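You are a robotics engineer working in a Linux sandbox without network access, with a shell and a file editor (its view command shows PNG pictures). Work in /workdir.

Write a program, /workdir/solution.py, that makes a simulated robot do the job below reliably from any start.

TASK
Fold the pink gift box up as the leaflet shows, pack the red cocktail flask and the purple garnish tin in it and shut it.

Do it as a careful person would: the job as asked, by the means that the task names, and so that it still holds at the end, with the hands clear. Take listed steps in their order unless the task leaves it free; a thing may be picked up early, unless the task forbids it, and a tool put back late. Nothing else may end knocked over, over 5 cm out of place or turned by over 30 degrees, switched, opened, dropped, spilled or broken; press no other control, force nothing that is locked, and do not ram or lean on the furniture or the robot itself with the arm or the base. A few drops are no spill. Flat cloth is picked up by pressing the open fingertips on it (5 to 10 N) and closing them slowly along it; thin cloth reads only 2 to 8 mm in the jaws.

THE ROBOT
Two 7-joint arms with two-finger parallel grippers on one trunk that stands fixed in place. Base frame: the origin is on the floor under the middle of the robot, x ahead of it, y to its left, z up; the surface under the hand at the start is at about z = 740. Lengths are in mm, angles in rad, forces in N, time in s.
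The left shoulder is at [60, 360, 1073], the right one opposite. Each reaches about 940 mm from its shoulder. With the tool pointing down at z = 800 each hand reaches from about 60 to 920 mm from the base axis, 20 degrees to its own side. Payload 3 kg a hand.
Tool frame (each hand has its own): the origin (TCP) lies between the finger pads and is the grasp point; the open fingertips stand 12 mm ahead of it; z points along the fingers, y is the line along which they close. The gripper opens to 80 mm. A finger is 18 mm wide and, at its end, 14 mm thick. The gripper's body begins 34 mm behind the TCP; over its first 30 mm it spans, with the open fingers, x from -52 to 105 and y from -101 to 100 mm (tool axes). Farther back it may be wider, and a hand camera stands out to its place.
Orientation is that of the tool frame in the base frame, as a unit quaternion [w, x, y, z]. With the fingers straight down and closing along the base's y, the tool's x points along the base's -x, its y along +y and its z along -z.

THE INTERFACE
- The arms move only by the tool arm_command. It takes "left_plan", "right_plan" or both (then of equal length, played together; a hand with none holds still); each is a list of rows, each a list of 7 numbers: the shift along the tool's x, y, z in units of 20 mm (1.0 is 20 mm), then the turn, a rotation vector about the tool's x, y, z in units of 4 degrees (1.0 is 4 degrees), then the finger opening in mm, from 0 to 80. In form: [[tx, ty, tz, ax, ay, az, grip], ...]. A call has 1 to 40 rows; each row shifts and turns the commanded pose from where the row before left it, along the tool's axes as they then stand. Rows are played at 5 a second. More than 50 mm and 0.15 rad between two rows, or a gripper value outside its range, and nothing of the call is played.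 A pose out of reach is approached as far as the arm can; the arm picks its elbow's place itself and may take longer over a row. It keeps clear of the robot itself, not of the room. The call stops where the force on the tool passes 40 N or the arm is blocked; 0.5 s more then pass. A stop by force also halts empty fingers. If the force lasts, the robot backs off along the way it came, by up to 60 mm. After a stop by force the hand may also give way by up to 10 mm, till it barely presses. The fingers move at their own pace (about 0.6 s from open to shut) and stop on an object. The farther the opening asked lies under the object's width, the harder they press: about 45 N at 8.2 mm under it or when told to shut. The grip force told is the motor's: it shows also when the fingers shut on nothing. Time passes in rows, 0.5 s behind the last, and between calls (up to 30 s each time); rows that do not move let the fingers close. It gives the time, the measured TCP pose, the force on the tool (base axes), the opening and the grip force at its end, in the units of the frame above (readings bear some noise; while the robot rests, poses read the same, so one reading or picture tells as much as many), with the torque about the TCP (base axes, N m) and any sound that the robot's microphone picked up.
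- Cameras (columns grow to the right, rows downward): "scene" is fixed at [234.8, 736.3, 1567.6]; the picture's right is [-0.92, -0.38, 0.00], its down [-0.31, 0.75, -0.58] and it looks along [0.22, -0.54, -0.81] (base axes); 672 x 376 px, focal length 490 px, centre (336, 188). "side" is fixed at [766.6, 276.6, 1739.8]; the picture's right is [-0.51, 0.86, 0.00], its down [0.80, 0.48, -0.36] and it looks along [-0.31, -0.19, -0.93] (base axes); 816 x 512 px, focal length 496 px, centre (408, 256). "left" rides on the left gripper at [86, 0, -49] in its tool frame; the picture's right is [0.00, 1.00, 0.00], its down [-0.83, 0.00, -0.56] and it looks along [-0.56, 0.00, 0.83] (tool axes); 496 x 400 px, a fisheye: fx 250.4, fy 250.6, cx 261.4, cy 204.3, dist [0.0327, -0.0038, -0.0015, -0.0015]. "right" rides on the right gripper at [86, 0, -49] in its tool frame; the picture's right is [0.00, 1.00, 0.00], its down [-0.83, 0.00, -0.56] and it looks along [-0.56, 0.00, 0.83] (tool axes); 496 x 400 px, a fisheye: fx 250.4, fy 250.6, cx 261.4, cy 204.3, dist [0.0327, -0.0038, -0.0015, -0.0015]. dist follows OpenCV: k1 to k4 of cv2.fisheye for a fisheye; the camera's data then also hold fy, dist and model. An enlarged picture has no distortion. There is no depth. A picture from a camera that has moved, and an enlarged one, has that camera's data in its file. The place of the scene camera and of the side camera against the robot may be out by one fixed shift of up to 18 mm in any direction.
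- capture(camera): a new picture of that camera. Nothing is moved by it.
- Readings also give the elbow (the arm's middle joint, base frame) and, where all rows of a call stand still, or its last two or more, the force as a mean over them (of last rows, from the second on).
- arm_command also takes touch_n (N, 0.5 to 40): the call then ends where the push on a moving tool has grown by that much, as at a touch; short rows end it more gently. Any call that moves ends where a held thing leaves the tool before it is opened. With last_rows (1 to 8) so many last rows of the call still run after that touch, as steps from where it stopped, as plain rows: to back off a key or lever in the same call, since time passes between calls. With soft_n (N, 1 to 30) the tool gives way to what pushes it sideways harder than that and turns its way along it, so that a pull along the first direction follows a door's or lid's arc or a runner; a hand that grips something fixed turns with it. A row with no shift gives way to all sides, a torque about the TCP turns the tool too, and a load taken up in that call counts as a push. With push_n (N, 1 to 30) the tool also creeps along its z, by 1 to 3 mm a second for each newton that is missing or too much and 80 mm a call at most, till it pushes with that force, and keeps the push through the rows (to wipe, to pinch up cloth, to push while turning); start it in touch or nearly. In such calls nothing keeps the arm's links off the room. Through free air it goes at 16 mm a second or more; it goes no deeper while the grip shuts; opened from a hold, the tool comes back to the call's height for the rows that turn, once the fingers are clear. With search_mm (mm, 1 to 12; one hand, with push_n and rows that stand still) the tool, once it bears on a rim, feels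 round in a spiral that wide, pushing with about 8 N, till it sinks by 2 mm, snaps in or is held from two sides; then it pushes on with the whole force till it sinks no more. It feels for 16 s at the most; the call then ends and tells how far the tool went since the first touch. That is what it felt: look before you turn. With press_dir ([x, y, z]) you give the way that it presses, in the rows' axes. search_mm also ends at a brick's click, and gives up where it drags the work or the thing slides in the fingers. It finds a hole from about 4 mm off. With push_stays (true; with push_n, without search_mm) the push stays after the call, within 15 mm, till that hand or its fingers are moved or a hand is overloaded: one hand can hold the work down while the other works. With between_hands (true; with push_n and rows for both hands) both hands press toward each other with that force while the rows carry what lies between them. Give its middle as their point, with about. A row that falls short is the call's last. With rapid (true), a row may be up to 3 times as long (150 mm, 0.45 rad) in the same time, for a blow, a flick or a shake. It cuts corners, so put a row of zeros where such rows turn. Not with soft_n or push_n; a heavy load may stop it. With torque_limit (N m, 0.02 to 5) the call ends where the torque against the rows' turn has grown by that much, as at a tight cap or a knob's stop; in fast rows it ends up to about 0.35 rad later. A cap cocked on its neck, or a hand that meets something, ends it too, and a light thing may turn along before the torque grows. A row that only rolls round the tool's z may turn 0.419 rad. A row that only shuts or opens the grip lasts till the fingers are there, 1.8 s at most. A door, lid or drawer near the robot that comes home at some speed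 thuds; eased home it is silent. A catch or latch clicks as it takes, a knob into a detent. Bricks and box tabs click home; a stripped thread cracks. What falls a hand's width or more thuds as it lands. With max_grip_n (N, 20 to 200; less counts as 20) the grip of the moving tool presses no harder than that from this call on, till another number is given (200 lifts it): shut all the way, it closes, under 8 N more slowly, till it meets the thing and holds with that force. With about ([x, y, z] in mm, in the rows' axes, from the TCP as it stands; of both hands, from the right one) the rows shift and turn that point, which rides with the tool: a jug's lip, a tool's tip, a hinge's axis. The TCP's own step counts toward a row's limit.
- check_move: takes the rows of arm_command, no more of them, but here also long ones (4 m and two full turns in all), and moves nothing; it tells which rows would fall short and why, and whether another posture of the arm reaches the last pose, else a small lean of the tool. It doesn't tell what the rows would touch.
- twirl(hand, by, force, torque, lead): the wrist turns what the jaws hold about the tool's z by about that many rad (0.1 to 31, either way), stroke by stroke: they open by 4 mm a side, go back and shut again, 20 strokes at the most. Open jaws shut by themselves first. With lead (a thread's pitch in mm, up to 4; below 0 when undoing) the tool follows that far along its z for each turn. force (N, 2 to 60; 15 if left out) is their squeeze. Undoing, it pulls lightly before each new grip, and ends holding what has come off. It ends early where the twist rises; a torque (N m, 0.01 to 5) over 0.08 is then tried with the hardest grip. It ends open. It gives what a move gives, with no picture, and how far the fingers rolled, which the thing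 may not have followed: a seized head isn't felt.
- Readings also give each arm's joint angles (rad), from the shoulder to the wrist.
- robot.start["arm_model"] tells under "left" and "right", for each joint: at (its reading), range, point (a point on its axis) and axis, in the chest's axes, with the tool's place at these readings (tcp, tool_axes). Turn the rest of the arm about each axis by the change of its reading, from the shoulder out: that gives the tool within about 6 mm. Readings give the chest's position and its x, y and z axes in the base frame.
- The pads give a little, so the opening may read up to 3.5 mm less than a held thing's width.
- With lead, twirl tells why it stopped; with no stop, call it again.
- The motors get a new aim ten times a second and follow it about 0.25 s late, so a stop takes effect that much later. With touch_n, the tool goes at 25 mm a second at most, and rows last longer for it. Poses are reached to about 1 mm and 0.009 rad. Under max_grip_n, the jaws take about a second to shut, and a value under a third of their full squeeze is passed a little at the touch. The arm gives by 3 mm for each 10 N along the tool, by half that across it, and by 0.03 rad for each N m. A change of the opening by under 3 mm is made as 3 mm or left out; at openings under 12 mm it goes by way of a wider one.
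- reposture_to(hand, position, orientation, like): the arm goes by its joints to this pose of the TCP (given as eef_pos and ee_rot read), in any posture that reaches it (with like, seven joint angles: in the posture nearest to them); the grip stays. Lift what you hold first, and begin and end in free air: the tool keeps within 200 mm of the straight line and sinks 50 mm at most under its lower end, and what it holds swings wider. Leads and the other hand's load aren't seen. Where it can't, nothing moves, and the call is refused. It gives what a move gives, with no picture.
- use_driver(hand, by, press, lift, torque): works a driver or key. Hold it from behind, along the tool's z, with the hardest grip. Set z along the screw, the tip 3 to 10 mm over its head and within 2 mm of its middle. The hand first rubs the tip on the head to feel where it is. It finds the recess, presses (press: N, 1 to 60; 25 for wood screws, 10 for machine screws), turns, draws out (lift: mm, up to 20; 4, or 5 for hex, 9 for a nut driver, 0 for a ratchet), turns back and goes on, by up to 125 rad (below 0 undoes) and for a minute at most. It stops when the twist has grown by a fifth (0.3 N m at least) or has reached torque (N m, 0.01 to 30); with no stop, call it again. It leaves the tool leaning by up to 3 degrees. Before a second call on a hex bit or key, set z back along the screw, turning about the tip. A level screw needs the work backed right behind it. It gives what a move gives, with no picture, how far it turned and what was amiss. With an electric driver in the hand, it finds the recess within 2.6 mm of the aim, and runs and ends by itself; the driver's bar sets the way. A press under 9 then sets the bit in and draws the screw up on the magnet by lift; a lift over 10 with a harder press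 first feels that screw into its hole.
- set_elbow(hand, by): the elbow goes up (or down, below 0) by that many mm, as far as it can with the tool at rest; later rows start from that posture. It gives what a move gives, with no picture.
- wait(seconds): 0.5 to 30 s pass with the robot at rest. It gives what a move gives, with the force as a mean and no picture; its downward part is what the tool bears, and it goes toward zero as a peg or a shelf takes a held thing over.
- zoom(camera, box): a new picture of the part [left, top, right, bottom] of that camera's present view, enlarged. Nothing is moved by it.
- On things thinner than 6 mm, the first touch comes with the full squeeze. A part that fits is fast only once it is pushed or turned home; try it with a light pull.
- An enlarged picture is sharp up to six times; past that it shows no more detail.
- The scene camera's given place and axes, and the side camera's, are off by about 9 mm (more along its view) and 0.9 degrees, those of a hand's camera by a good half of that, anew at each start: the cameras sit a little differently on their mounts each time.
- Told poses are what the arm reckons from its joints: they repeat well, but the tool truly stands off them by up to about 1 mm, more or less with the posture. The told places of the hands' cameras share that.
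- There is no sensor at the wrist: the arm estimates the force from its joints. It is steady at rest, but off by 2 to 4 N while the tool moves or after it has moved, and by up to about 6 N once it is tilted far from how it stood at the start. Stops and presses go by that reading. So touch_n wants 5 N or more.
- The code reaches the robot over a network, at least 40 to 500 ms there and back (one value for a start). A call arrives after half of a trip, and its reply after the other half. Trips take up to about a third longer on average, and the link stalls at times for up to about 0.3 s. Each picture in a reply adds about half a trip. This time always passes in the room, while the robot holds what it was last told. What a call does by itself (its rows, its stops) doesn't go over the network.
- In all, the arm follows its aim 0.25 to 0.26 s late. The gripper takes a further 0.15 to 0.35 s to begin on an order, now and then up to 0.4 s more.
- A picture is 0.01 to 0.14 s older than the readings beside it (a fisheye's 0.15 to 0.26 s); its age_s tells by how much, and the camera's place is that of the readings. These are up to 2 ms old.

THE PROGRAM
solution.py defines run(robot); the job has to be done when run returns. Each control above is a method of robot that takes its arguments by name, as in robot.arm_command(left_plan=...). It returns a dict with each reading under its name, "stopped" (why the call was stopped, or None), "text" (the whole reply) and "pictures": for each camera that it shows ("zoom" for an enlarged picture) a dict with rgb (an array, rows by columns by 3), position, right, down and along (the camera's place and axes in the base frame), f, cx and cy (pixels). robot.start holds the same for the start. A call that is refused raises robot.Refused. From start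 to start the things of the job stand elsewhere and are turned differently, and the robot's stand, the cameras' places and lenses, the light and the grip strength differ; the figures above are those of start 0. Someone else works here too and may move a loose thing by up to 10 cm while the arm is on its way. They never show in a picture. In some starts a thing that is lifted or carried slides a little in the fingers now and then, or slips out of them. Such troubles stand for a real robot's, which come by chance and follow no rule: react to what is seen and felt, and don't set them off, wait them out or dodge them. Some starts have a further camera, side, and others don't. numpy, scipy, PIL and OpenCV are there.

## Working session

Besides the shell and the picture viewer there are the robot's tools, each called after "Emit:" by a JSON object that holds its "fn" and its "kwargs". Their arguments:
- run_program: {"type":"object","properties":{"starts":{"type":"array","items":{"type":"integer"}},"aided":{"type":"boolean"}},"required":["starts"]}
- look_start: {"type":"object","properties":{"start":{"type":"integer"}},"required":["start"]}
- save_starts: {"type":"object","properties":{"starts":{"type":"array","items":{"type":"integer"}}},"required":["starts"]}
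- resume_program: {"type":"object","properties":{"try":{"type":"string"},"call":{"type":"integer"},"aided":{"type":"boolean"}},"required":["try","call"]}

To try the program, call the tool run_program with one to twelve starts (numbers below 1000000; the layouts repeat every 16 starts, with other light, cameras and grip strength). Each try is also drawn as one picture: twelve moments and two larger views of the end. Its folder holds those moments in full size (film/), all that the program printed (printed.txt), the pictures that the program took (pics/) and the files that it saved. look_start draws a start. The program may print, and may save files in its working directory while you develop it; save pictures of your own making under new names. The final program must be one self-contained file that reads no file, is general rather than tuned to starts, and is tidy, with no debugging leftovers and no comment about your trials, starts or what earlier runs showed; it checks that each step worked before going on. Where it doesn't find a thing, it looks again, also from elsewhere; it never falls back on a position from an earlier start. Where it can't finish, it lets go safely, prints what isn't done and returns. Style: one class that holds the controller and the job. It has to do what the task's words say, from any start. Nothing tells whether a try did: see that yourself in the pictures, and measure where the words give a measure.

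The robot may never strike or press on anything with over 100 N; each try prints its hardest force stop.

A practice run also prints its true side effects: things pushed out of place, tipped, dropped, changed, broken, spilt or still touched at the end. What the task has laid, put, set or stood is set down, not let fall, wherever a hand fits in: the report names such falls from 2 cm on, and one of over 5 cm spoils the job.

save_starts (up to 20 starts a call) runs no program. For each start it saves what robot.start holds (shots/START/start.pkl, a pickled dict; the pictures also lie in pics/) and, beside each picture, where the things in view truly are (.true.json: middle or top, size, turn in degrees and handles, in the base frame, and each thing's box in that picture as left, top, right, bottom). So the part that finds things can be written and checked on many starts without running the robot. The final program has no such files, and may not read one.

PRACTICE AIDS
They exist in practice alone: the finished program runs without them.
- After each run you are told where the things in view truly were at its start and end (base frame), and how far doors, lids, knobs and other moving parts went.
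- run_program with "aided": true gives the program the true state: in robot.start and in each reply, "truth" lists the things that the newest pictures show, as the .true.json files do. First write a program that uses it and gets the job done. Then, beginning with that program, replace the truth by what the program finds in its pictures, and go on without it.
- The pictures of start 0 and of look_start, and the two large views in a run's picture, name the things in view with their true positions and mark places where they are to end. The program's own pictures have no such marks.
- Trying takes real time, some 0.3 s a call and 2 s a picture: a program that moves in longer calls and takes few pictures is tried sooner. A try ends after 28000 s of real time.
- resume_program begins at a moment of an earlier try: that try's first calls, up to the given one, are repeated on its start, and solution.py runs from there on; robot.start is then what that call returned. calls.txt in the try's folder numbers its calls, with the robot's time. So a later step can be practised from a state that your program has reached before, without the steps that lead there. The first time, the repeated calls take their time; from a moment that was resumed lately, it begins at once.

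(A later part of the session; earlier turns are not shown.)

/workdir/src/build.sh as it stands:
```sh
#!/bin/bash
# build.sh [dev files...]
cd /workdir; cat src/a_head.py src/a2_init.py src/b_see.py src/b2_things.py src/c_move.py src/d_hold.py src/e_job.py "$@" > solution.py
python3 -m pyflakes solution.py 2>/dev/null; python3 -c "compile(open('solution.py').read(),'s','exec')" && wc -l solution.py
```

```bash
cd /workdir && cat src/a_head.py src/a2_init.py src/c_move.py
```

```text
"""Fold the pink gift box, pack the flask and the tin, and shut the lid.

Box axes: u runs from the lid end to the front, v across it, z up; the origin
is the middle of the base, on the table. Lengths are in mm, angles in degrees.
"""
from contextlib import suppress
from itertools import islice, product

import cv2
import numpy as np
from scipy.spatial.distance import cdist
from scipy.spatial.transform import Rotation

TABLE = 740.0
UP = np.array([0.0, 0.0, 1.0])
DOWN = np.diag([-1.0, 1.0, -1.0])   # fingers down, camera toward the robot
HANDS = ('left', 'right')
OTHER = {'left': 'right', 'right': 'left'}
SHOULDER = {'left': np.array([60.0, 360.0]), 'right': np.array([60.0, -360.0])}
PARK = {'left': np.array([450.0, 500.0, 1040.0]), 'right': np.array([440.0, -170.0, 1040.0])}
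LOOKOUT = {'left': np.array([440.0, 400.0, 1040.0]), 'right': PARK['right']}
ELBOW_OUT = {'left': 0.3, 'right': 0.1}     # the third joint's angle (rad) at which the arms have most room
CRAMPED, REACH = 345.0, 785.0       # an upright hand works between these distances from its shoulder

TIP = 12.0                          # fingertips ahead of the TCP
PAD_HALF = 8.8                      # half the width of a fingertip
PAD_THICK = 14.3
HAND_BLOCKS = (((-26, 26), (-101, 101), (-95, -34)),    # body, camera and wrist, in the tool's axes
               ((26, 105), (-20, 20), (-70, -34)), ((-40, 40), (-40, 40), (-240, -95)))
CARD_HALF = 1.4                     # half the thickness of the card
CREASE_Z = 1.5                      # creases above the table

WALL = 53.0                         # from the foot crease to the top of a wall
RIM = 6.8                           # the narrow top of the front wall
STRIP = ('front', 'rim', 'inner')   # the panels that make the front wall
SIDE_V, EAR_U, END_U = 76.5, 78.2, 81.5
LID, WING_V, WING, FLAP = 153.0, 72.3, 44.0, 43.8
FLAP_U = -END_U - WALL - LID
POSE = ('x', 'y', 'yaw')
MOUNT = {(hand, k): 6.0 if k < 3 else 0.6 for hand in HANDS for k in range(6)}   # how far a camera may be out

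THINGS = {'flask': (52.0, 90.0), 'tin': (52.0, 52.0)}   # width and length of the body
SWEEP = {'flask': 74.0, 'tin': 50.0}                    # how far it reaches from the fingers, with a margin
THING_HEIGHT = 18.0
LOW_GRIP, HIGH_GRIP = 3.0, 8.7      # fingertips above the table; a high grip keeps the hand above the box's walls
LEANS = (0, 15, 25, 35, 45)         # a hand that leans reaches farther
LEEWAY = 28.0                       # what the fingers need beside the card
CAP = 19.0                          # of the flask, beyond its body

AREA = ((200.0, 1100.0), (-700.0, 850.0))   # where things are looked for
CELL, FINE_CELL = 5.0, 2.0
MAP_ORIGIN = np.array([340.0, 140.0])       # the base's middle in the map of panels
EDGE_NOISE = 2.0                            # pixels
EDGE_ON = 0.15                              # a panel seen under a flatter angle (rad) shows no pink


def rot(axis, degrees):
    """Rotation matrix about an axis."""
    axis = np.asarray(axis, float)
    return cv2.Rodrigues(axis * (np.radians(degrees) / np.linalg.norm(axis)))[0]


def unit(degrees):
    """Unit vector in a plane."""
    return np.array([np.cos(np.radians(degrees)), np.sin(np.radians(degrees))])


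def upright(heading):
    """Turn of a tool that points down with its camera toward a heading."""
    return rot(UP, heading + 180) @ DOWN


def ramp(value, low, high):
    """0 at low, 1 at high and level beyond them."""
    return np.clip((value - low) / (high - low), 0, 1)


def part(kind, sign):
    """Name of the panel of a pair that lies on the given side of v."""
    return kind + ('+' if sign > 0 else '-')


def blank_panels():
    """The flat blank: name -> (parent, point on the crease, way out, outline).

    The side of an outline that closes it, last corner to first, is its crease.
    """
    def both(half):
        return half + [(u, -v) for u, v in half[::-1]]

    panels = {
        'base': (None, None, None, both([(-81.5, 76.5), (81.5, 76.5)])),
        'front': ('base', (81.5, 0), (1, 0), both([(81.5, 77.8), (134.5, 77.8)])),
        'rim': ('front', (134.5, 0), (1, 0), both([(134.5, 75.0), (141.3, 75.0)])),
        'inner': ('rim', (141.3, 0), (1, 0), both(
            [(141.3, 73.8), (191.4, 70.8), (191.4, 59), (194.4, 57), (194.4, 26), (191.4, 24)])),
        'back': ('base', (-81.5, 0), (-1, 0), both([(-81.5, 76.3), (-134.5, 76.3)])),
        'lid': ('back', (-134.5, 0), (-1, 0), both([(-134.5, 73.0), (-288.3, 73.0)])),
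        'flap': ('lid', (-288.0, 0), (-1, 0), both([(-288.3, 67), (-332.1, 55.3)])),
    }
    side = [(-78.2, 76.5), (-78.2, 129.3), (78.2, 129.3), (78.2, 76.5)]
    wing = [(-141.8, 72.3), (-143.8, 81), (-150.2, 90), (-160.3, 99), (-174, 108),
            (-190, 116.3), (-263.8, 116.3), (-281, 72.3)]
    for sv in (1, -1):
        panels[part('side', sv)] = ('base', (0, sv * SIDE_V), (0, sv), [(u, sv * v) for u, v in side])
        panels[part('wing', sv)] = ('lid', (0, sv * WING_V), (0, sv), [(u, sv * v) for u, v in wing])
        for su, kind, end in ((1, 'front ear', 137.3), (-1, 'back ear', 139.0)):
            ear = [(78.2, 79.5), (end, 79.5), (end, 117.3), (end - 19.8, 127.5), (78.2, 127.5)]
            panels[part(kind, sv)] = (part('side', sv), (su * EAR_U, 0), (su, 0),
                                      [(su * u, sv * v) for u, v in ear])
    return panels


def outline_samples(panels, spacing=7.0):
    """Points along all outlines, with their tangents and outward normals.

    'kind' is 0 at a corner, 1 on a crease, 2 on a cut edge and 3 in a tab slot.
    """
    rows = []
    for index, (parent, _, _, outline) in enumerate(panels.values()):
        corners = np.array(outline, float)
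        winding = np.sign(cv2.contourArea(corners.astype(np.float32), True))
        for k, start in enumerate(corners):
            step = corners[(k + 1) % len(corners)] - start
            length = np.linalg.norm(step)
            along = step / length
            out = winding * np.array([along[1], -along[0]])
            joined = any(p[0] == list(panels)[index] and out @ p[2] > 0.99 for p in panels.values())
            kind = 1 if joined or parent is None or k == len(corners) - 1 else 2
            count = int(round(length / spacing))
            rows.append([*start, *along, *out, index, 0])
            rows += [[*(start + step * (j + 0.5) / count), *along, *out, index, kind] for j in range(count)]
    rows += [[74.5, sv * v, 0, 1, 1, 0, 0, 3] for sv in (1, -1) for v in np.arange(28, 57, spacing)]
    rows = np.array(rows)

    def spatial(first):
        return np.column_stack([rows[:, first:first + 2], np.zeros(len(rows))])
    return {'at': spatial(0), 'along': spatial(2), 'out': spatial(4),
            'panel': rows[:, 6].astype(int), 'kind': rows[:, 7].astype(int)}


PANELS = blank_panels()
SAMPLES = outline_samples(PANELS)
OPEN_BOX = {**dict.fromkeys(PANELS, 90.0), 'back': 40.0, 'lid': 0.0, 'flap': 50.0}    # as it stands to be packed
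RINGS = [np.flatnonzero((SAMPLES['panel'] == i) & (SAMPLES['kind'] < 3)) for i in range(len(PANELS))]


def read(image, pixels):
    """Values of an image at sub-pixel places; zero outside of it."""
    grid = (np.asarray(pixels, np.float32) - 0.5).reshape(-1, pixels.shape[-2], 2)
    values = cv2.remap(image, grid[..., 0], grid[..., 1], cv2.INTER_LINEAR)
    return values.reshape(pixels.shape[:-1] + image.shape[2:])


class GiftBoxJob:
    """Sees with the two hand cameras, moves both arms and does the job step by step.

    One hand holds the card while the other folds a panel. Card springs back, so
    panels are bent past their place and held there for a while.
    """

    def __init__(self, robot):
        self.robot = robot
        self.reading = robot.start
        self.aim = {hand: self.pose(hand) for hand in HANDS}
        self.opening = {hand: float(np.clip(self.reading[hand + '_gripper_width'], 0, 80)) for hand in HANDS}
        self.home = {}              # each arm's joint angles at its place of rest
        self.holder = None          # the hand that holds the card
        self.pinching = False       # whether it does so by the near side wall, or by pressing
        self.way_up = []            # how a hand that presses the lid down lets it up again
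        self.clicks = self.tries = 0
        self.cast = {}              # the table's colour in each camera
        self.state = dict.fromkeys([*POSE, *PANELS, *MOUNT, 'tipped'], 0.0)
        self.edge = self.table_end = self.station = None
        self.things = {}
        self.panel_map = np.zeros((280, 540), np.float32)
        for index, panel in enumerate(PANELS.values()):
            cv2.fillPoly(self.panel_map, [np.rint(panel[3] + MAP_ORIGIN - 0.5).astype(np.int32)], index + 1)

    # ------------------------------------------------------------ arms

    def call(self, control, **arguments):
        """Use one of the robot's controls and keep its readings."""
        try:
            reply = getattr(self.robot, control)(**arguments)
        except self.robot.Refused as refusal:
            raise RuntimeError(f'the robot refused: {refusal}') from refusal
        if 'left_eef_pos' in reply:
            self.reading = reply
            self.clicks += sum(line.count('click') for line in reply['text'].splitlines() if line.startswith('heard'))
        return reply

    def pose(self, hand):
        """Measured place and turn of a tool."""
        w, x, y, z = self.reading[hand + '_ee_rot']
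        return np.array(self.reading[hand + '_eef_pos'], float), Rotation.from_quat([x, y, z, w]).as_matrix()

    def force(self, hand):
        return np.array(self.reading.get(hand + '_mean force', self.reading[hand + '_ft_force']))

    def width(self, hand):
        return self.reading[hand + '_gripper_width']

    def tip_height(self, hand):
        """How far the lowest edge of a hand's fingertips is above the table."""
        place, axes = self.pose(hand)
        reach = np.abs(axes[2, :2]) @ [PAD_HALF, (self.width(hand) + PAD_THICK) / 2]
        return place[2] + TIP * axes[2, 2] - reach - TABLE

    def rows(self, hand, way, step, turn, gradual=False):
        """Rows that take a hand along a way of (place, turn) or (place, turn, opening).

        The fingers move at the start of each leg or, if gradual, in steps along it.
        """
        (place, axes), opening, rows = self.aim[hand], self.opening[hand], []
        for goal, goal_axes, *change in way:
            before, opening = opening, change[0] if change else opening
            spin = Rotation.from_matrix(axes.T @ goal_axes).as_rotvec()
            count = max(1, int(np.ceil(max(np.linalg.norm(goal - place) / step, np.linalg.norm(spin) / turn))))
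            for left in range(count)[::-1]:
                lag = gradual * 4 * int((before - opening) * left / count / 4)
                rows.append([*(axes.T @ (goal - place) / count / 20), *(np.degrees(spin) / count / 4), opening + lag])
                axes = axes @ Rotation.from_rotvec(spin / count).as_matrix()
            place, axes = goal, goal_axes
        return [[float(value) for value in row] for row in rows], opening

    def play(self, ways, step=40.0, turn=0.14, rest=0, gradual=False, **options):
        """Move hands along their ways together, then rest for some rows; raises if they are stopped."""
        plans = {}
        for hand, way in ways.items():
            plans[hand], self.opening[hand] = self.rows(hand, way, step, turn, gradual)
            self.aim[hand] = way[-1][:2] if way else self.aim[hand]
        length = max(map(len, plans.values())) + rest
        for hand, plan in plans.items():
            plan += [[0.0] * 6 + [float(self.opening[hand])]] * (length - len(plan))
        for first in range(0, length, 40):
            try:
                reply = self.call('arm_command', **options,
                                  **{hand + '_plan': plan[first:first + 40] for hand, plan in plans.items()})
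                if reply['stopped']:    # both hands start anew from where they are
                    self.aim = {hand: self.pose(hand) for hand in HANDS}
                if reply['stopped'] or 'out of reach' in reply['text']:
                    raise RuntimeError(reply['stopped'] or 'a pose is out of reach')
            except RuntimeError:
                self.aim.update({hand: self.pose(hand) for hand in ways})
                raise

    def move(self, hand, way, **options):
        self.play({hand: way}, **options)

    def grip(self, hand, opening):
        """Open or shut the fingers; gives how far apart they end."""
        self.opening[hand] = opening
        self.move(hand, [], rest=2)
        return self.width(hand)

    def dwell(self, seconds):
        self.call('wait', seconds=seconds)

    def feasible(self, *legs):
        """Whether the arms can follow these (hand, way) legs, one hand after the other."""
        for step, turn in ((50, 0.15), (100, 0.3), (250, 0.7), (1000, 1.5)):
            parts = [self.rows(hand, way, step, turn)[0] for hand, way in legs]
            if sum(map(len, parts)) <= 40:
                break
        plans = {hand + '_plan': [row if other == hand else [0.0] * 6 + [float(self.opening[hand])]
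                                  for (other, _), rows in zip(legs, parts) for row in rows]
                 for hand, _ in legs}
        return not any('short' in key for key in self.call('check_move', **plans))

    @staticmethod
    def heading(hand, axes):
        """Where a hand's camera points round the vertical, counted within the range of its wrist."""
        low = -55 if hand == 'left' else 55
        return (np.degrees(np.arctan2(axes[1, 0] + axes[0, 1], axes[0, 0] - axes[1, 1])) - low) % 360 + low

    def routes(self, hand, goal, opening, lowest=130.0):
        """Ways to a pose over the top of the box: straight, then by the hand's own side."""
        top = max(TABLE + lowest, self.outline(self.state)[:, 2].max() + 60)
        own = self.axes[:, 0] * (1 if hand == 'left' else -1)

        def raised(pose, extra=0.0):
            return np.array([*pose[0][:2], max(pose[0][2], top + extra)]), pose[1]

        def aside(pose):
            return pose[0] + own * max(0, 200 - own @ (pose[0] - self.at(0, 0, 0))), pose[1]

        def across(start, end):
            first, last = self.heading(hand, start[1]), self.heading(hand, end[1])
            halfway = [((start[0] + end[0]) / 2, upright((first + last) / 2))] if abs(first - last) > 100 else []
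            return [(*pose, opening) for pose in halfway + [end]]
        for extra in (0, 80):
            start, end = raised(self.aim[hand], extra), raised(goal, extra)
            yield [start, *across(start, end), goal]
            yield [start, aside(start), *across(aside(start), aside(end)), end, goal]

    def straighten(self, hand):
        """Bring an elbow, which wanders as the arm moves, back to where it keeps the arm clear of the other one."""
        joints, place = np.array(self.reading[hand + '_joint angles']), self.pose(hand)[0]
        twist = joints[2] - ELBOW_OUT[hand]
        if np.linalg.norm(place - PARK[hand]) < 20 and hand in self.home and abs(twist) > 0.6:
            like = self.home[hand]
        else:
            like = joints + np.clip(twist, -0.5, 0.5) * np.array([np.cos(joints[1]), 0, -1, 0, 0, 0, 0])
        free = place[2] > TABLE + 90 and np.linalg.norm(place - self.pose(OTHER[hand])[0]) > 200
        if free and abs(twist) > 0.15:
            with suppress(RuntimeError):
                self.call('reposture_to', hand=hand, position=place.tolist(),
                          orientation=list(self.reading[hand + '_ee_rot']), like=like.tolist())
            self.aim[hand] = self.pose(hand)

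    def travel(self, hand, goal, opening=80.0, **options):
        """Go to a pose in free air by the first route that is open; a twisted arm goes by its place of rest."""
        twisted = abs(self.reading[hand + '_joint angles'][2]) > 1.1 and self.width(hand) < self.opening[hand] + 5
        if twisted and goal[0] is not PARK[hand]:
            with suppress(RuntimeError):
                self.park(hand)
        self.straighten(hand)
        for way in self.routes(hand, goal, opening, **options):
            if self.feasible((hand, way)):
                self.move(hand, way, rest=2)
                self.aim[hand] = self.pose(hand)
                return
        raise RuntimeError(f'the {hand} hand finds no way')

    def rise(self, hand, height):
        """Take the load off a hand and lift it straight up."""
        place, axes = self.pose(hand)[0], self.aim[hand][1]
        self.move(hand, [(place, axes), (place + UP * height, axes)])

    def let_go(self, hand, opening=36.0, back=35.0, up=60.0):
        """Open the fingers, draw them back along themselves and lift the hand away."""
        self.move(hand, [(self.pose(hand)[0], self.aim[hand][1])])
        self.grip(hand, max(opening, self.opening[hand]))
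        place, axes = self.aim[hand]
        place = place - axes[:, 2] * back
        outward = self.axes[:, 0] * -(axes[:, 2] @ self.axes[:, 0])     # the way it leans, from the other hand
        self.move(hand, [(place, axes), (place + (UP + 2 * outward) * up, axes)])

    def release(self):
        """The holding hand lets the card go."""
        hand, self.holder = self.holder, None
        if hand and self.pinching:
            self.let_go(hand)
            if self.state['inner'] < 80:    # only the locked front keeps the wall from springing back
                self.state[self.side(1)] = min(self.state[self.side(1)], 76.0)
        elif hand and self.state['tipped']:
            self.state['tipped'] = False
            self.rise(hand, 5)
            self.move(hand, self.way_up, step=12)
        elif hand:
            self.rise(hand, 90)

    def park(self, *hands):
        """Take hands up to their places of rest."""
        for hand in hands or sorted(HANDS, key=lambda name: -self.aim[name][0][2]):
            if np.linalg.norm(self.aim[hand][0] - PARK[hand]) > 20:
                self.travel(hand, (PARK[hand], DOWN))
                self.home.setdefault(hand, np.array(self.reading[hand + '_joint angles']))

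    # ------------------------------------------------------------ poses at the box

    @property
    def facing(self):
        """1 while the front of the box points to the robot's left, else -1."""
        return 1 if unit(self.state['yaw'])[1] >= 0 else -1

    @property
    def axes(self):
        """The box's axes, turned so that u points to the robot's left and v toward it."""
        return rot(UP, self.state['yaw'] + 90 * (1 - self.facing))

    def at(self, u, v, z):
        return np.array([self.state['x'], self.state['y'], TABLE]) + self.axes @ np.array([u, v, z], float)

    def side(self, sv):
        """Name of the near (1) or the far (-1) side wall."""
        return part('side', sv * self.facing)

    def tool(self, point, azimuth, lean_u=0.0, lean_v=0.0, spot=(0, 0, TIP)):
        """The pose that puts a spot of the tool on a point of the box.

        The camera points along the azimuth (0 is +u); the wrist leans toward +u and +v.
        """
        axes = self.axes @ rot((1, 0, 0), -lean_v) @ rot((0, 1, 0), lean_u) @ upright(azimuth)
        return self.at(*point) - axes @ np.array(spot, float), axes

    def on_tips(self, point, azimuth, lean):
        """The pose whose lowest edge of the fingertips is at a point."""
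        slope = self.tool(point, azimuth, lean)[1][2, 0]
        return self.tool(point, azimuth, lean, spot=(-PAD_HALF * np.sign(round(slope, 2)), 0, TIP))

    def along_u(self, u, z, lean, offset, v=0.0):
        """The pose with the fingers closing along u and this offset from between their tips at (u, z)."""
        sign = np.sign(self.tool((0, 0, 0), 90, lean)[1][:, 1] @ self.axes[:, 0])
        return self.tool((u, v, z), 90, lean, spot=(0, sign * offset, TIP))

    def astride(self, u, azimuth, angle, radius, lean=0.0):
        """The pose astride the near side wall when that stands at an angle."""
        v, z = np.array([SIDE_V, CREASE_Z]) + radius * unit(angle)
        return self.tool((u, v, z), azimuth, lean, 90 - angle, (0, 0, 0))

    @staticmethod
    def swung(pose, centre, axis, degrees):
        """A pose turned about an axis through a centre."""
        turn = rot(axis, degrees)
        return centre + turn @ (pose[0] - centre), turn @ pose[1]

    # ------------------------------------------------------------ looking

    def capture(self, hand):
        return self.make_view(hand, self.call('capture', camera=hand)['pictures'][hand])

    def fit(self, views, state, panels=()):
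        """Fit the box's pose and folds to views; gives the state, or None if they do not bear it out."""
        spread = {'x': 8.0, 'y': 8.0, 'yaw': 3.0}
        spread.update({name: 2.0 for name in PANELS if state[name] > 10})
        for last in (False, True):
            fitted = self.scan(views, self.refine(views, state, spread, (14, 9, 5))[0], panels)
            fitted, _, count, share = self.refine(views, fitted, {**spread, **dict.fromkeys(panels, 5.0)}, (5, 3, 3))
            if count >= 40 and share >= 0.66:
                return fitted
            if not last:
                state = self.slide(views, state)
        return None

    def observe(self, hand, *panels):
        """Measure the box, above all these panels, from where a hand is; gives how far it had moved."""
        state = self.fit([self.capture(hand)], self.state, panels)
        if state is None:
            raise RuntimeError('the box does not look as it should')
        moved = np.hypot(state['x'] - self.state['x'], state['y'] - self.state['y'])
        moved += 2 * abs(state['yaw'] - self.state['yaw'])
        self.state = state
        return moved

    def viewpoint(self, hand, end=False):
        """The pose at a hand's own end of the box from which it sees the work."""
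        if hand == 'left':
            return self.tool((210, 20, 140), 0)
        if end:
            return self.tool((-390, 40, 140), 135)
        return self.tool((-200, 70, 260), 90) if self.state['back'] > 8 else self.tool((-200, 20, 140), 180)

    def look(self, hand, *panels, end=False):
        """Take a hand to its viewpoint, the other one out of its way, and measure the box."""
        viewpoint, other = self.viewpoint(hand, end), OTHER[hand]
        if other != self.holder and np.linalg.norm(viewpoint[0] - self.aim[other][0]) < 150:
            self.travel(other, self.viewpoint(other))
        if np.linalg.norm(viewpoint[0] - self.aim[hand][0]) > 15:
            self.travel(hand, viewpoint)
        self.observe(hand, *panels)

    def approach(self, hand, goal, opening):
        """Travel to a pose over the box and make sure that the box is still there."""
        self.travel(hand, goal, opening)
        if self.observe(hand) > 25:
            raise RuntimeError('the box has been moved')

    def overviews(self):
        """Pairs of pictures of the table from above, each from other places."""
        self.park()
        for shift in ((0, 0, 0), (120, -120, 40), (60, 120, 40), (-70, 0, 80)):
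            self.play({hand: [(LOOKOUT[hand] + shift, DOWN)] for hand in HANDS}, rest=2)
            yield [self.capture(hand) for hand in HANDS]

    def find_box(self, *panels):
        """Find the box again from above, wherever it is."""
        for views in self.overviews():
            state = self.fit(views, self.state, panels) or self.fit(views, self.search_table(views, self.state), panels)
            if state:
                self.state = state
                return
        raise RuntimeError('the box is not to be seen')

    def find(self, name, hand='right'):
        """Find the flask or the tin, first from where a hand is."""
        found = self.find_thing([self.capture(hand)], name)
        if not found:
            found = next(filter(None, (self.find_thing(views, name) for views in self.overviews())), None)
        if not found:
            raise RuntimeError(f'the {name} is not to be seen')
        moved = np.linalg.norm(found[0] - self.things[name][0]) if name in self.things else np.inf
        self.things[name] = found
        return moved
```

```bash
cd /workdir && cat dev/snap.py && cat dev/trace.py && cat dev/devlog.py && python3 dev/snap.py 062_start64 292
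```

```text
# snap.py RUN [n] [UPTO] : list snaps, or build solution.py that goes on from snap n; prints the call number for resume_program
import sys,pickle,glob,base64,subprocess,re
d=glob.glob(f'/workdir/runs/{sys.argv[1]}*')[0]; looks,snaps,rec=pickle.load(open(d+'/dev.pkl','rb'))
if len(sys.argv)<3:
    for n,(st,what,_) in snaps.items(): print(n,st,what,[round(r['r']['clock'],1) for r in rec if r['n']<=n][-1:])
    sys.exit()
n=int(sys.argv[2]); st,what,b=snaps[n]
open('/tmp/snap.py','w').write(f"SNAP={base64.b64encode(b)!r}; FROM={st}; UPTO={sys.argv[3] if len(sys.argv)>3 else 99}\n")
subprocess.run(['/workdir/src/build.sh','dev/devlog.py','/tmp/snap.py'])
t=[r['r']['clock'] for r in rec if r['n']<=n][-1]; print(d,what,'last move at',t)
L=open(d+'/calls.txt').read().splitlines()
for l in L:
    m=re.findall(r'[\d.]+',l)
    if len(m)>1 and t-0.5<float(m[1])<t+4: print(l[:100])
# trace.py run first last : per-call poses (box frame), forces, truth
import sys,pickle,numpy as np,glob
sys.path.insert(0,'/workdir/dev')
from scipy.spatial.transform import Rotation as Rot
np.set_printoptions(precision=1,suppress=True,linewidth=220)
d=glob.glob(f'/workdir/runs/{sys.argv[1]}*')[0]; rec=pickle.load(open(d+'/dev.pkl','rb'))[2]; a,b=int(sys.argv[2]),int(sys.argv[3]); last=''
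for x in rec:
    if a<=x['n']<=b:
        st=x['state']; r=x['r']; yaw=st['yaw']+(180 if np.sin(np.radians(st['yaw']))<0 else 0); B=Rot.from_euler('z',yaw,degrees=True).as_matrix().T; c=np.array([st['x'],st['y'],740])
        o=f"#{x['n']} {r['clock']:.0f} {'/'.join(x['who'].split('/')[-2:])}"
        for h in (('left','right') if '-b' in sys.argv else x['hands']):
            q=r[h+'_ee_rot']; M=Rot.from_quat([*q[1:],q[0]]).as_matrix(); p=np.array(r[h+'_eef_pos']); F=np.array(r.get(h+'_mean force',r[h+'_ft_force']))
            o+=f" {h[0]}{B@(p+12*M[:,2]-c)} F{(B@F).round().astype(int)} g{r[h+'_gripper_width']:.1f}"
            e=B@(p-x['aim'][h][0])
            if np.linalg.norm(e)>2: o+=f' d{e}'
        if '-c' in sys.argv:
            from arm import clear
            k=clear(r['left_joint angles'],r['right_joint angles'],r['left_gripper_width'],r['right_gripper_width']); o+=f' c{k[0]:.0f} {k[1]}-{k[2]}'
        t=x['ttext']; tt=[w for w in t.split() if w not in last.split()]; last=t
        print(o,' '.join(tt),r['stopped'] or '')


# ---------------------------------------------------------------- development wrapper
import pickle, base64, traceback, time
np.set_printoptions(precision=1, suppress=True, linewidth=220)
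def print(*a):
    with open('log.txt','a') as f: f.write(' '.join(str(x) for x in a)+'\n')
TN={'front':'front wall','rim':'wall top','inner':'inner wall','back':'back wall','lid':'lid','flap':'lid flap'}
for _s,_w in ((1,'right'),(-1,'left')):
    TN.update({part('side',_s):f'{_w} side',part('wing',_s):f'{_w} lid wing',part('front ear',_s):f'{_w} front ear',part('back ear',_s):f'{_w} back ear'})
PIV={'pink gift box':((0,0),[]),'left side':((0,-76.5),[]),'right side':((0,76.5),[]),'front wall':((81.5,0),[]),'back wall':((-81.5,0),[]),
 'lid':((-134.5,0),['back wall']),'lid flap':((-287.5,0),['back wall','lid']),'wall top':((134.5,0),['front wall']),'inner wall':((141.3,0),['front wall','wall top'])}
SNAP=None; FROM=0; UPTO=99; TRACE=False
KEEP=('way_up','home','aim','opening','holder','pinching','clicks','cast','state','edge','table_end','station','things')
def short(n): return ''.join(w[0] for w in n.rstrip('+-').split())+(n[-1] if n[-1] in '+-' else n[1])
class Dev(GiftBoxJob):
    def __init__(s,robot):
        s.n=0; s.T={}; s.fresh=set(); s.looks=[]; s.snaps={}; s.pics={}; s.stage=0; s.rec=[]
        super().__init__(robot)
        if SNAP:
            d=pickle.loads(base64.b64decode(SNAP)); s.n=d.pop('n'); s.__dict__.update(d); s.state.setdefault('tipped',0.0)
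    def call(s,control,**k):
        s.n+=1; r=super().call(control,**k); t=r.get('truth')
        if t:
            if isinstance(t,dict): t=t['things']
            t={x['name'].replace('pink gift box ',''):x for x in t}; s.T.update(t); s.fresh=set(t)
        if control=='check_move':
            s.why=[v for q,v in r.items() if 'short' in q]
            if s.why: print('     check',str(s.why)[:170])
        elif control!='capture':
            s.rec.append(dict(n=s.n,control=control,who='/'.join(f.name for f in traceback.extract_stack() if f.name not in ('call','play','move','<lambda>','step','fold_step','run','_f','<module>'))[-60:],hands=[h for h in HANDS if h+'_plan' in k or k.get('hand')==h],r={q:v for q,v in r.items() if q not in ('pictures','truth','text')},aim=dict(s.aim),state=dict(s.state),truth=s.true_state(),ttext=s.true_text(),things={q:s.T[q] for q in s.fresh if 'flask' in q or 'tin' in q}))
            for l in r['text'].split('\n'):
                if not l.startswith(('clock','left_','right_','chest','left joints','right joints','stops so far','hardest')): print(f'  NOTE #{s.n} {traceback.extract_stack()[-4].name}/{traceback.extract_stack()[-5].name}:',l[:200])
            if TRACE and s.station is not None:
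                B=s.axes.T; print(f'      #{s.n}',*[f"{h[0]}{B@(s.pose(h)[0]-s.at(0,0,0))} F{B@s.force(h)} g{s.width(h):.1f}" for h in HANDS if h+'_plan' in k],s.true_text())
        return r
    def capture(s,hand):
        v=super().capture(hand); v['n']=s.n; return v
    def true_state(s):
        if 'pink gift box' not in s.T: return None
        A=[];Q=[]; b=s.T['pink gift box']
        for n,(p,par) in PIV.items():
            if n in s.fresh and all(q in s.fresh and abs(s.T[q]['now'])<3 for q in par): A.append(p); Q.append(s.T[n].get('pivot',s.T[n]['centre'])[:2])
        if len(A)<3: c,yaw=b['centre'][:2],b['yaw']-90
        else:
            A,Q=np.array(A,float),np.array(Q,float); a,q=A-A.mean(0),Q-Q.mean(0)
            yaw=np.degrees(np.arctan2((a[:,0]*q[:,1]-a[:,1]*q[:,0]).sum(),(a*q).sum())); c=Q.mean(0)-rot(UP,yaw)[:2,:2]@A.mean(0)
        return {'x':c[0],'y':c[1],'yaw':yaw%360,**{n:s.T[t]['now'] for n,t in TN.items() if t in s.fresh}}
    def true_text(s):
        t=s.true_state()
        return '' if not t else f"T({t['x']:.0f},{t['y']:.0f},{t['yaw']:.0f}) "+' '.join(f'{short(n)}{t[n]:.0f}' for n in TN if abs(t.get(n,0))>3)
    def refine(s,*a,**k):
        r=super().refine(*a,**k); s.q=r[2:]; return r
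    def fit(s,views,state,panels=()):
        r=super().fit(views,state,panels); t=s.true_state(); st=traceback.extract_stack()
        who=[f.name for f in st if f.name not in ('fit','observe','look','approach')][-1]
        s.looks.append(dict(n=[(v['n'],v['hand']) for v in views],prior=dict(state),panels=panels,result=r and dict(r),truth=t,cast=dict(s.cast),who=who))
        o=f"[{s.reading['clock']:.0f}] #{s.n} {who} {views[0]['hand'][0]} n{s.q[0]} {s.q[1]:.2f}"
        if r is None: o+=' FAILED '+s.true_text()
        else:
            o+=f" ({r['x']:.0f},{r['y']:.0f},{r['yaw']:.0f})"
            if t: o+=f" e{np.array([r['x']-t['x'],r['y']-t['y'],(r['yaw']-t['yaw']+180)%360-180])}"
            o+=' '+' '.join(f"{short(n)}{r[n]:.0f}"+(f"/{t[n]:.0f}" if t and n in t else '') for n in TN if n in panels or (t and n in t and abs(t[n]-r[n])>6))
        print(o); return r
    def find_thing(s,views,name):
        r=super().find_thing(views,name); t=s.T.get({'flask':'red cocktail flask','tin':'purple garnish tin'}[name])
        print(f"[{s.reading['clock']:.0f}] #{s.n} {name}",r and (r[0]+(9.5*unit(r[1]) if name=='flask' else 0),round(r[1])),t and (t['centre'],t['yaw']+90,t['tilt'])); return r
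    def step(s,what,action,done=None,panels=()):
        if done is None or not done():
            s.snaps[s.n]=(s.stage,what,pickle.dumps({'n':s.n,**{k:getattr(s,k) for k in KEEP}})); print(f'== #{s.n} {what}'); s.save()
        return super().step(what,action,done,panels)
    def choose_station(s):
        super().choose_station(); t=s.true_state(); r=s.state
        print('edge',s.edge,s.table_end,'station',s.station,'pose',np.array([r[k] for k in POSE]),t and np.array([r[k]-t[k] for k in POSE]),'mount',np.array([r[k] for k in MOUNT]))
    def save(s): pickle.dump((s.looks,s.snaps,s.rec),open('dev.pkl','wb'))
for _i,_n in enumerate(('prepare','fold_sides','fold_ears','fold_front','fold_back','pack_things','shut_box')):
    def _f(s,_i=_i,_n=_n):
        if FROM<=_i<=UPTO: s.stage=_i; getattr(GiftBoxJob,_n)(s)
    setattr(Dev,_n,_f)
def run(robot):
    d=Dev(robot)
    try: d.run()
    except Exception: print(traceback.format_exc())
    print('END',d.reading['clock'],d.true_text()); d.save()
1769 solution.py
/workdir/runs/062_start64 crease a wing last move at 445.7
290 445.7 s arm_command
291 445.7 s capture
292 445.8 s capture
293 446.0 s check_move
294 448.5 s arm_command
295 448.6 s capture
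```

Emit:
{"fn": "resume_program", "kwargs": {"try": "062_start64", "call": 292, "aided": true}}

```text
start 64: the program ran to its end; ended at 614 s after 106 calls; force stops 0; side effects: none; picture: runs/064_start64/film.png
truly, at the start (base frame, mm): pink gift box middle [458.0, 306.0, 741.0], turned -176.0 degrees; red cocktail flask middle [666.0, -131.0, 749.0], turned -35.0 degrees; pink gift box inside top [458.0, 304.0, 743.0], turned -176.0 degrees; purple garnish tin middle [408.0, -93.0, 748.0], turned 162.0 degrees; pink gift box wall top middle [448.0, 444.0, 741.0], turned to -0.0 degrees (shut 90.0, open 0.0); pink gift box front wall middle [450.0, 414.0, 741.0], turned to -0.0 degrees (shut 90.0, open 0.0); pink gift box inner wall middle [446.0, 473.0, 741.0], turned to -0.0 degrees (shut 90.0, open 0.0); pink gift box left front ear middle [553.0, 421.0, 741.0], turned to -0.0 degrees (shut 90.0, open 0.0); pink gift box right front ear middle [348.0, 406.0, 741.0], turned to -0.0 degrees (shut 90.0, open 0.0); pink gift box left side middle [561.0, 314.0, 741.0], turned to -0.0 degrees (shut 90.0, open 0.0); pink gift box lid flap middle [481.0, -3.0, 741.0], turned to 0.0 degrees (shut 90.0, open 0.0); pink gift box right side middle [355.0, 298.0, 741.0], turned to -0.0 degrees (shut 90.0, open 0.0); pink gift box lid middle [474.0, 95.0, 741.0], turned to 0.0 degrees (shut 90.0, open 0.0); pink gift box left lid wing middle [567.0, 99.0, 741.0], turned to 0.0 degrees (shut 90.0, open 0.0); leaflet middle [780.0, 341.0, 873.0], turned -88.0 degrees; pink gift box back wall middle [466.0, 198.0, 741.0], turned to -0.0 degrees (shut 90.0, open 0.0)
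truly, at the end (base frame, mm): pink gift box middle [441.0, 154.0, 741.0], turned -178.0 degrees; red cocktail flask middle [666.0, -131.0, 749.0], turned -35.0 degrees; pink gift box inside top [441.0, 152.0, 743.0], turned -178.0 degrees; purple garnish tin middle [576.0, -221.0, 748.0], turned 162.0 degrees; pink gift box lid flap middle [446.0, -19.0, 914.0], turned to 1.0 degrees (shut 90.0, open 0.0); pink gift box lid middle [446.0, 2.0, 818.0], turned to 75.5 degrees (shut 90.0, open 0.0); pink gift box right lid wing middle [353.0, -1.0, 821.0], turned to 0.0 degrees (shut 90.0, open 0.0); pink gift box left lid wing middle [538.0, 4.0, 821.0], turned to 0.0 degrees (shut 90.0, open 0.0); pink gift box wall top middle [439.0, 232.0, 795.0], turned to 89.2 degrees (shut 90.0, open 0.0); pink gift box right back ear middle [396.0, 69.0, 768.0], turned to 80.4 degrees (shut 90.0, open 0.0); pink gift box back wall middle [444.0, 45.0, 742.0], turned to 1.8 degrees (shut 90.0, open 0.0); pink gift box left back ear middle [491.0, 73.0, 768.0], turned to 82.7 degrees (shut 90.0, open 0.0); pink gift box front wall middle [439.0, 235.0, 768.0], turned to 89.5 degrees (shut 90.0, open 0.0); pink gift box left front ear middle [486.0, 233.0, 768.0], turned to 89.6 degrees (shut 90.0, open 0.0); pink gift box inner wall middle [439.0, 228.0, 768.0], turned to 90.0 degrees (shut 90.0, open 0.0); red oak chip tin middle [445.0, 770.0, 763.0], turned -90.0 degrees
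truly, parts that move: pink gift box wall top turns from 90 (shut) to 0 (open) degrees: -0 at the start, -0.5 to 98 on the way, 89.2 at the end; pink gift box front wall turns from 90 (shut) to 0 (open) degrees: -0 at the start, -2.1 to 90.5 on the way, 89.5 at the end; pink gift box inner wall turns from 90 (shut) to 0 (open) degrees: -0 at the start, -0.4 to 106.2 on the way, 90 at the end; pink gift box left front ear turns from 90 (shut) to 0 (open) degrees: -0 at the start, -0 to 141.3 on the way, 89.6 at the end; pink gift box right front ear turns from 90 (shut) to 0 (open) degrees: -0 at the start, -0 to 140.6 on the way, 89.6 at the end; pink gift box left side turns from 90 (shut) to 0 (open) degrees: -0 at the start, -0 to 133.1 on the way, 89.2 at the end; pink gift box lid flap turns from 90 (shut) to 0 (open) degrees: 0 at the start, 0 to 3.3 on the way, 1 at the end; pink gift box right side turns from 90 (shut) to 0 (open) degrees: -0 at the start, -0.1 to 126.7 on the way, 89.9 at the end
```

```bash
cd /workdir && cat runs/064_start64/log.txt | cut -c1-230; python3 dev/trace.py 064_start64 300 400 | cut -c1-200
```

```text
== #292 make room
[446] #293 flask (array([ 666.1, -130.5]), 55) ([666.0, -131.0, 749.0], 55.0, 0)
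[446] #294 tin (array([ 575., -222.]), 0) ([576.0, -221.0, 748.0], 252.0, 0)
== #294 raise the back wall
[450] #297 clamp r n163 1.00 (440,152,91) e[-1.1 -0.4 -0.1] s+90/89
[455] #301 pinch_side l n107 0.98 (441,152,92) e[-0.6 -0.7  0.1] 
[460] #306 clamp r n159 1.00 (439,153,92) e[-1.5 -0.5 -0.1] 
[506] #324 raise_back r n78 0.73 (440,154,92) e[-1.2  0.2 -0.4] ba69/2
== #324 fold in a wing
[526] #334 press l n23 0.38 FAILED T(441,154,92) ri89 in90 li76 s+90 be+80 s-89 fe-90 be-83
fold in a wing: the box does not look as it should
[542] #346 find_box l n165 0.67 (443,152,92) e[ 2.1 -2.1  0.6] ba51/2 li0/76 s+104 w+0/0
[551] #352 press l n15 0.30 FAILED T(441,154,92) ri89 in90 li76 s+90 be+80 s-89 fe-90 be-83
fold in a wing: the box does not look as it should
[565] #363 find_box l n150 0.66 (443,152,92) e[ 2.  -1.3  0.8] ba51/2 li0/76 s+87 w+0/0
[575] #369 press l n30 0.45 FAILED T(441,154,92) ri89 in90 li76 s+90 be+80 s-89 fe-90 be-83
fold in a wing: the box does not look as it should
[589] #380 find_box l n150 0.67 (443,152,92) e[ 2.  -1.5  0.8] ba51/2 li0/76 s+88 w+0/0
[598] #385 press l n26 0.44 FAILED T(441,154,92) ri89 in90 li76 s+90 be+80 s-89 fe-90 be-83
fold in a wing: the box does not look as it should
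[611] #396 find_box l n144 0.67 (443,152,92) e[ 2.4 -2.   0.9] ba51/2 li0/76 s+88 w+0/0
Stopped: could not fold in a wing. Not done: the back wall and the lid, packing, shutting the box.
END 614.3 T(441,154,92) fr90 ri89 in90 li76 be+80 fe-90 be-83
#300 455 approach/travel l[72.2 76.  85. ] F[-3 -1 -1] g36.2 T(441,153,92) fr90 ri89 in90 s+89 fe+90 be+79 s-89 fe-90 be-82 
#302 457 clamp/pinch_side l[41.4 77.7 33.5] F[-1  1 -2] g36.2  
#303 458 pinch_side/grip l[41.4 77.5 33.8] F[-2  1 -2] g2.6 T(440,153,92) s+90 
#304 459 clamp/swing_side l[41.5 77.5 33.8] F[-2  1 -2] g2.6  
#305 460 clamp/swing_side l[41.5 77.3 33.5] F[ 0  3 12] g2.6 d[-0.5  0.9  4.4] T(440,154,92) 
#308 463 slip_under/travel r[-365.8  -19.5   50.3] F[-3  1  3] g79.9 T(441,154,92) 
#309 464 raise_back/slip_under l[49.3 75.2 46.9] F[-2  0 -1] g2.6 T(440,158,92) 
#310 466 raise_back/slip_under r[-309.6  -20.2   50.4] F[-3  1  2] g79.9 T(440,156,92) 
#311 468 raise_back/slip_under l[41.6 74.7 33.3] F[ 0  2 13] g2.6 d[ 0.4 -0.1  4.2] T(441,154,92) li10 
#312 470 fold_back/raise_back r[-298.2  -20.    78.6] F[-1  3  0] g79.9 li13 be+80 
#313 471 fold_back/raise_back r[-282.9  -20.4  106.3] F[-2  0  1] g79.9 li19 fl3 
#314 473 fold_back/raise_back r[-268.1  -20.1  126.2] F[-4  0  0] g79.9 li26 
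#315 475 fold_back/raise_back r[-211.8  -20.   118.8] F[-3  1  2] g79.9 li48 
#316 477 fold_back/raise_back r[-163.8  -20.7  103.2] F[-3  1  3] g79.9 ba14 li60 be-82 
#317 479 fold_back/raise_back r[-129.6  -20.4   84.1] F[-4  1  3] g79.9 ba7 li89 be+80 
#318 480 fold_back/raise_back r[-105.5  -20.1   65.2] F[-4  1  3] g79.9 ba4 li114 
#319 482 fold_back/raise_back r[-89.9 -20.7  49.7] F[-4 -1  6] g79.9 li133 be+88 be-88 
#320 496 raise_back/dwell be-89 
#321 501 fold_back/raise_back r[-319.6  -19.9  144.7] F[-3  1  1] g79.9 li76 be+80 s-89 fe-90 be-83 
#323 506 look/travel r[-200.1   69.8  260.2] F[-1  1  0] g79.9  
#325 507 release/let_go l[40.1 76.  33.4] F[-3  1  2] g2.6  
#326 508 let_go/grip l[40.2 76.  33.4] F[-2  1  0] g35.5  
#327 510 release/let_go l[117.   75.2 123.4] F[-2  0  0] g35.5 li76 
#328 512 travel/straighten r[-200.7   70.3  260.2] F[-1  1  3] g79.9  
#330 515 hold_lid/travel r[-390.7   39.9  140.4] F[0 1 1] g79.9 be-83 
#331 517 travel/straighten l[116.5  74.8 123.5] F[-2  0  0] g35.5  
#333 526 approach/travel l[-78.3 -44.7  97.3] F[-3 -2 -1] g0.0  
#335 527 stand_clear/let_go l[-78.3 -44.7  97.2] F[-3 -2  0] g0.0  
#336 528 let_go/grip l[-78.3 -44.7  97.3] F[-3 -2  0] g36.0  
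#337 530 stand_clear/let_go l[ 49.7 -44.8 165.7] F[-1 -2 -1] g36.0 fr90 fe+90 
#338 531 travel/straighten l[ 50.  -44.5 165.8] F[-2 -1 -1] g36.0  
#340 536 park/travel l[345.1 -18.4 287. ] F[-1  1  2] g79.4  
#341 537 travel/straighten r[-389.9   39.8  140.5] F[0 1 2] g79.9  
#343 540 park/travel r[-324.     9.2  288.2] F[-2  1  1] g79.9  
#344 542 find_box/overviews l[247.1  -7.3 288. ] F[-2  0  2] g79.4 r[-324.2    9.3  288.2] F[-1  1  2] g79.9  
#347 544 travel/straighten r[-321.5   15.5  288.4] F[-1  1  2] g79.9  
#349 546 hold_lid/travel r[-390.2   40.2  140.7] F[0 1 0] g79.9  
#351 551 approach/travel l[-110.8  -46.7  114. ] F[-3 -1 -2] g0.0 d[ 0.3 -1.6  1.1] s+90 s-89 
#353 552 stand_clear/let_go l[-110.8  -46.7  114.1] F[-3 -1 -1] g0.0  
#354 554 let_go/grip l[-110.8  -46.7  114.1] F[-3 -1 -1] g36.0  
#355 555 stand_clear/let_go l[  8.  -47.2 184.3] F[-1 -2 -2] g36.0 fr90 fe+90 
#357 560 park/travel l[347.9 -20.8 288.5] F[-1 -1  0] g79.9  
#358 560 travel/straighten r[-390.2   40.1  140.4] F[0 1 0] g79.9  
#360 564 park/travel r[-321.5   15.   287.1] F[0 2 2] g79.9  
#361 565 find_box/overviews l[248.4  -5.7 287.2] F[1 1 1] g79.9 r[-321.3   14.8  288.4] F[0 2 2] g79.9  
#364 567 travel/straighten r[-322.    16.1  288.3] F[0 2 2] g79.9  
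#366 570 hold_lid/travel r[-390.2   40.6  139.9] F[-1  0  1] g79.9  
#368 575 approach/travel l[-111.4  -43.7  111. ] F[-2 -1 -1] g0.0 d[ 0.1  1.2 -1.7] s+90 s-89 
#370 576 stand_clear/let_go l[-111.3  -43.7  111.1] F[-2  0  0] g0.0  
#371 577 let_go/grip l[-111.4  -43.7  111.2] F[-2  0  0] g36.0  
#372 578 stand_clear/let_go l[  7.2 -44.1 181.8] F[-2 -1 -1] g36.0 fr90 fe+90 
#373 580 travel/straighten l[  7.2 -43.8 181.9] F[-2 -1 -1] g36.0  
#375 584 park/travel l[347.1 -21.  288.4] F[-1  0  2] g79.7  
#377 587 park/travel r[-320.6   15.5  287.4] F[-1  1  1] g79.9  
#378 589 find_box/overviews l[247.7  -6.9 288.3] F[-1 -1  1] g79.7 r[-322.2   16.9  288.5] F[-2  2  1] g79.9  
#382 593 hold_lid/travel r[-390.5   40.2  140.5] F[-1  1  0] g79.9  
#384 598 approach/travel l[-112.2  -45.3  113.2] F[-2 -2 -2] g0.0 s+90 s-89 
#386 598 stand_clear/let_go l[-112.1  -45.3  113.3] F[-1 -1 -1] g0.0  
#387 600 let_go/grip l[-112.1  -45.4  113.3] F[-1 -1 -1] g36.0  
#388 601 stand_clear/let_go l[  7.7 -45.6 182.9] F[-3  0 -3] g36.0 fr90 fe+90 
#389 602 travel/straighten l[  7.8 -46.1 183.1] F[-2  0 -2] g36.0  
#391 607 park/travel l[347.2 -21.4 288.8] F[0 0 1] g79.9  
#393 610 park/travel r[-322.4   16.4  288.5] F[-3  1  2] g79.9  
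#394 611 find_box/overviews l[247.4  -7.6 287.6] F[-1  1  0] g79.9 r[-321.8   15.9  287.3] F[-3  1  2] g79.9  
#398 614 park/travel l[347.8 -20.8 287.3] F[-1  0  0] g79.9  
```

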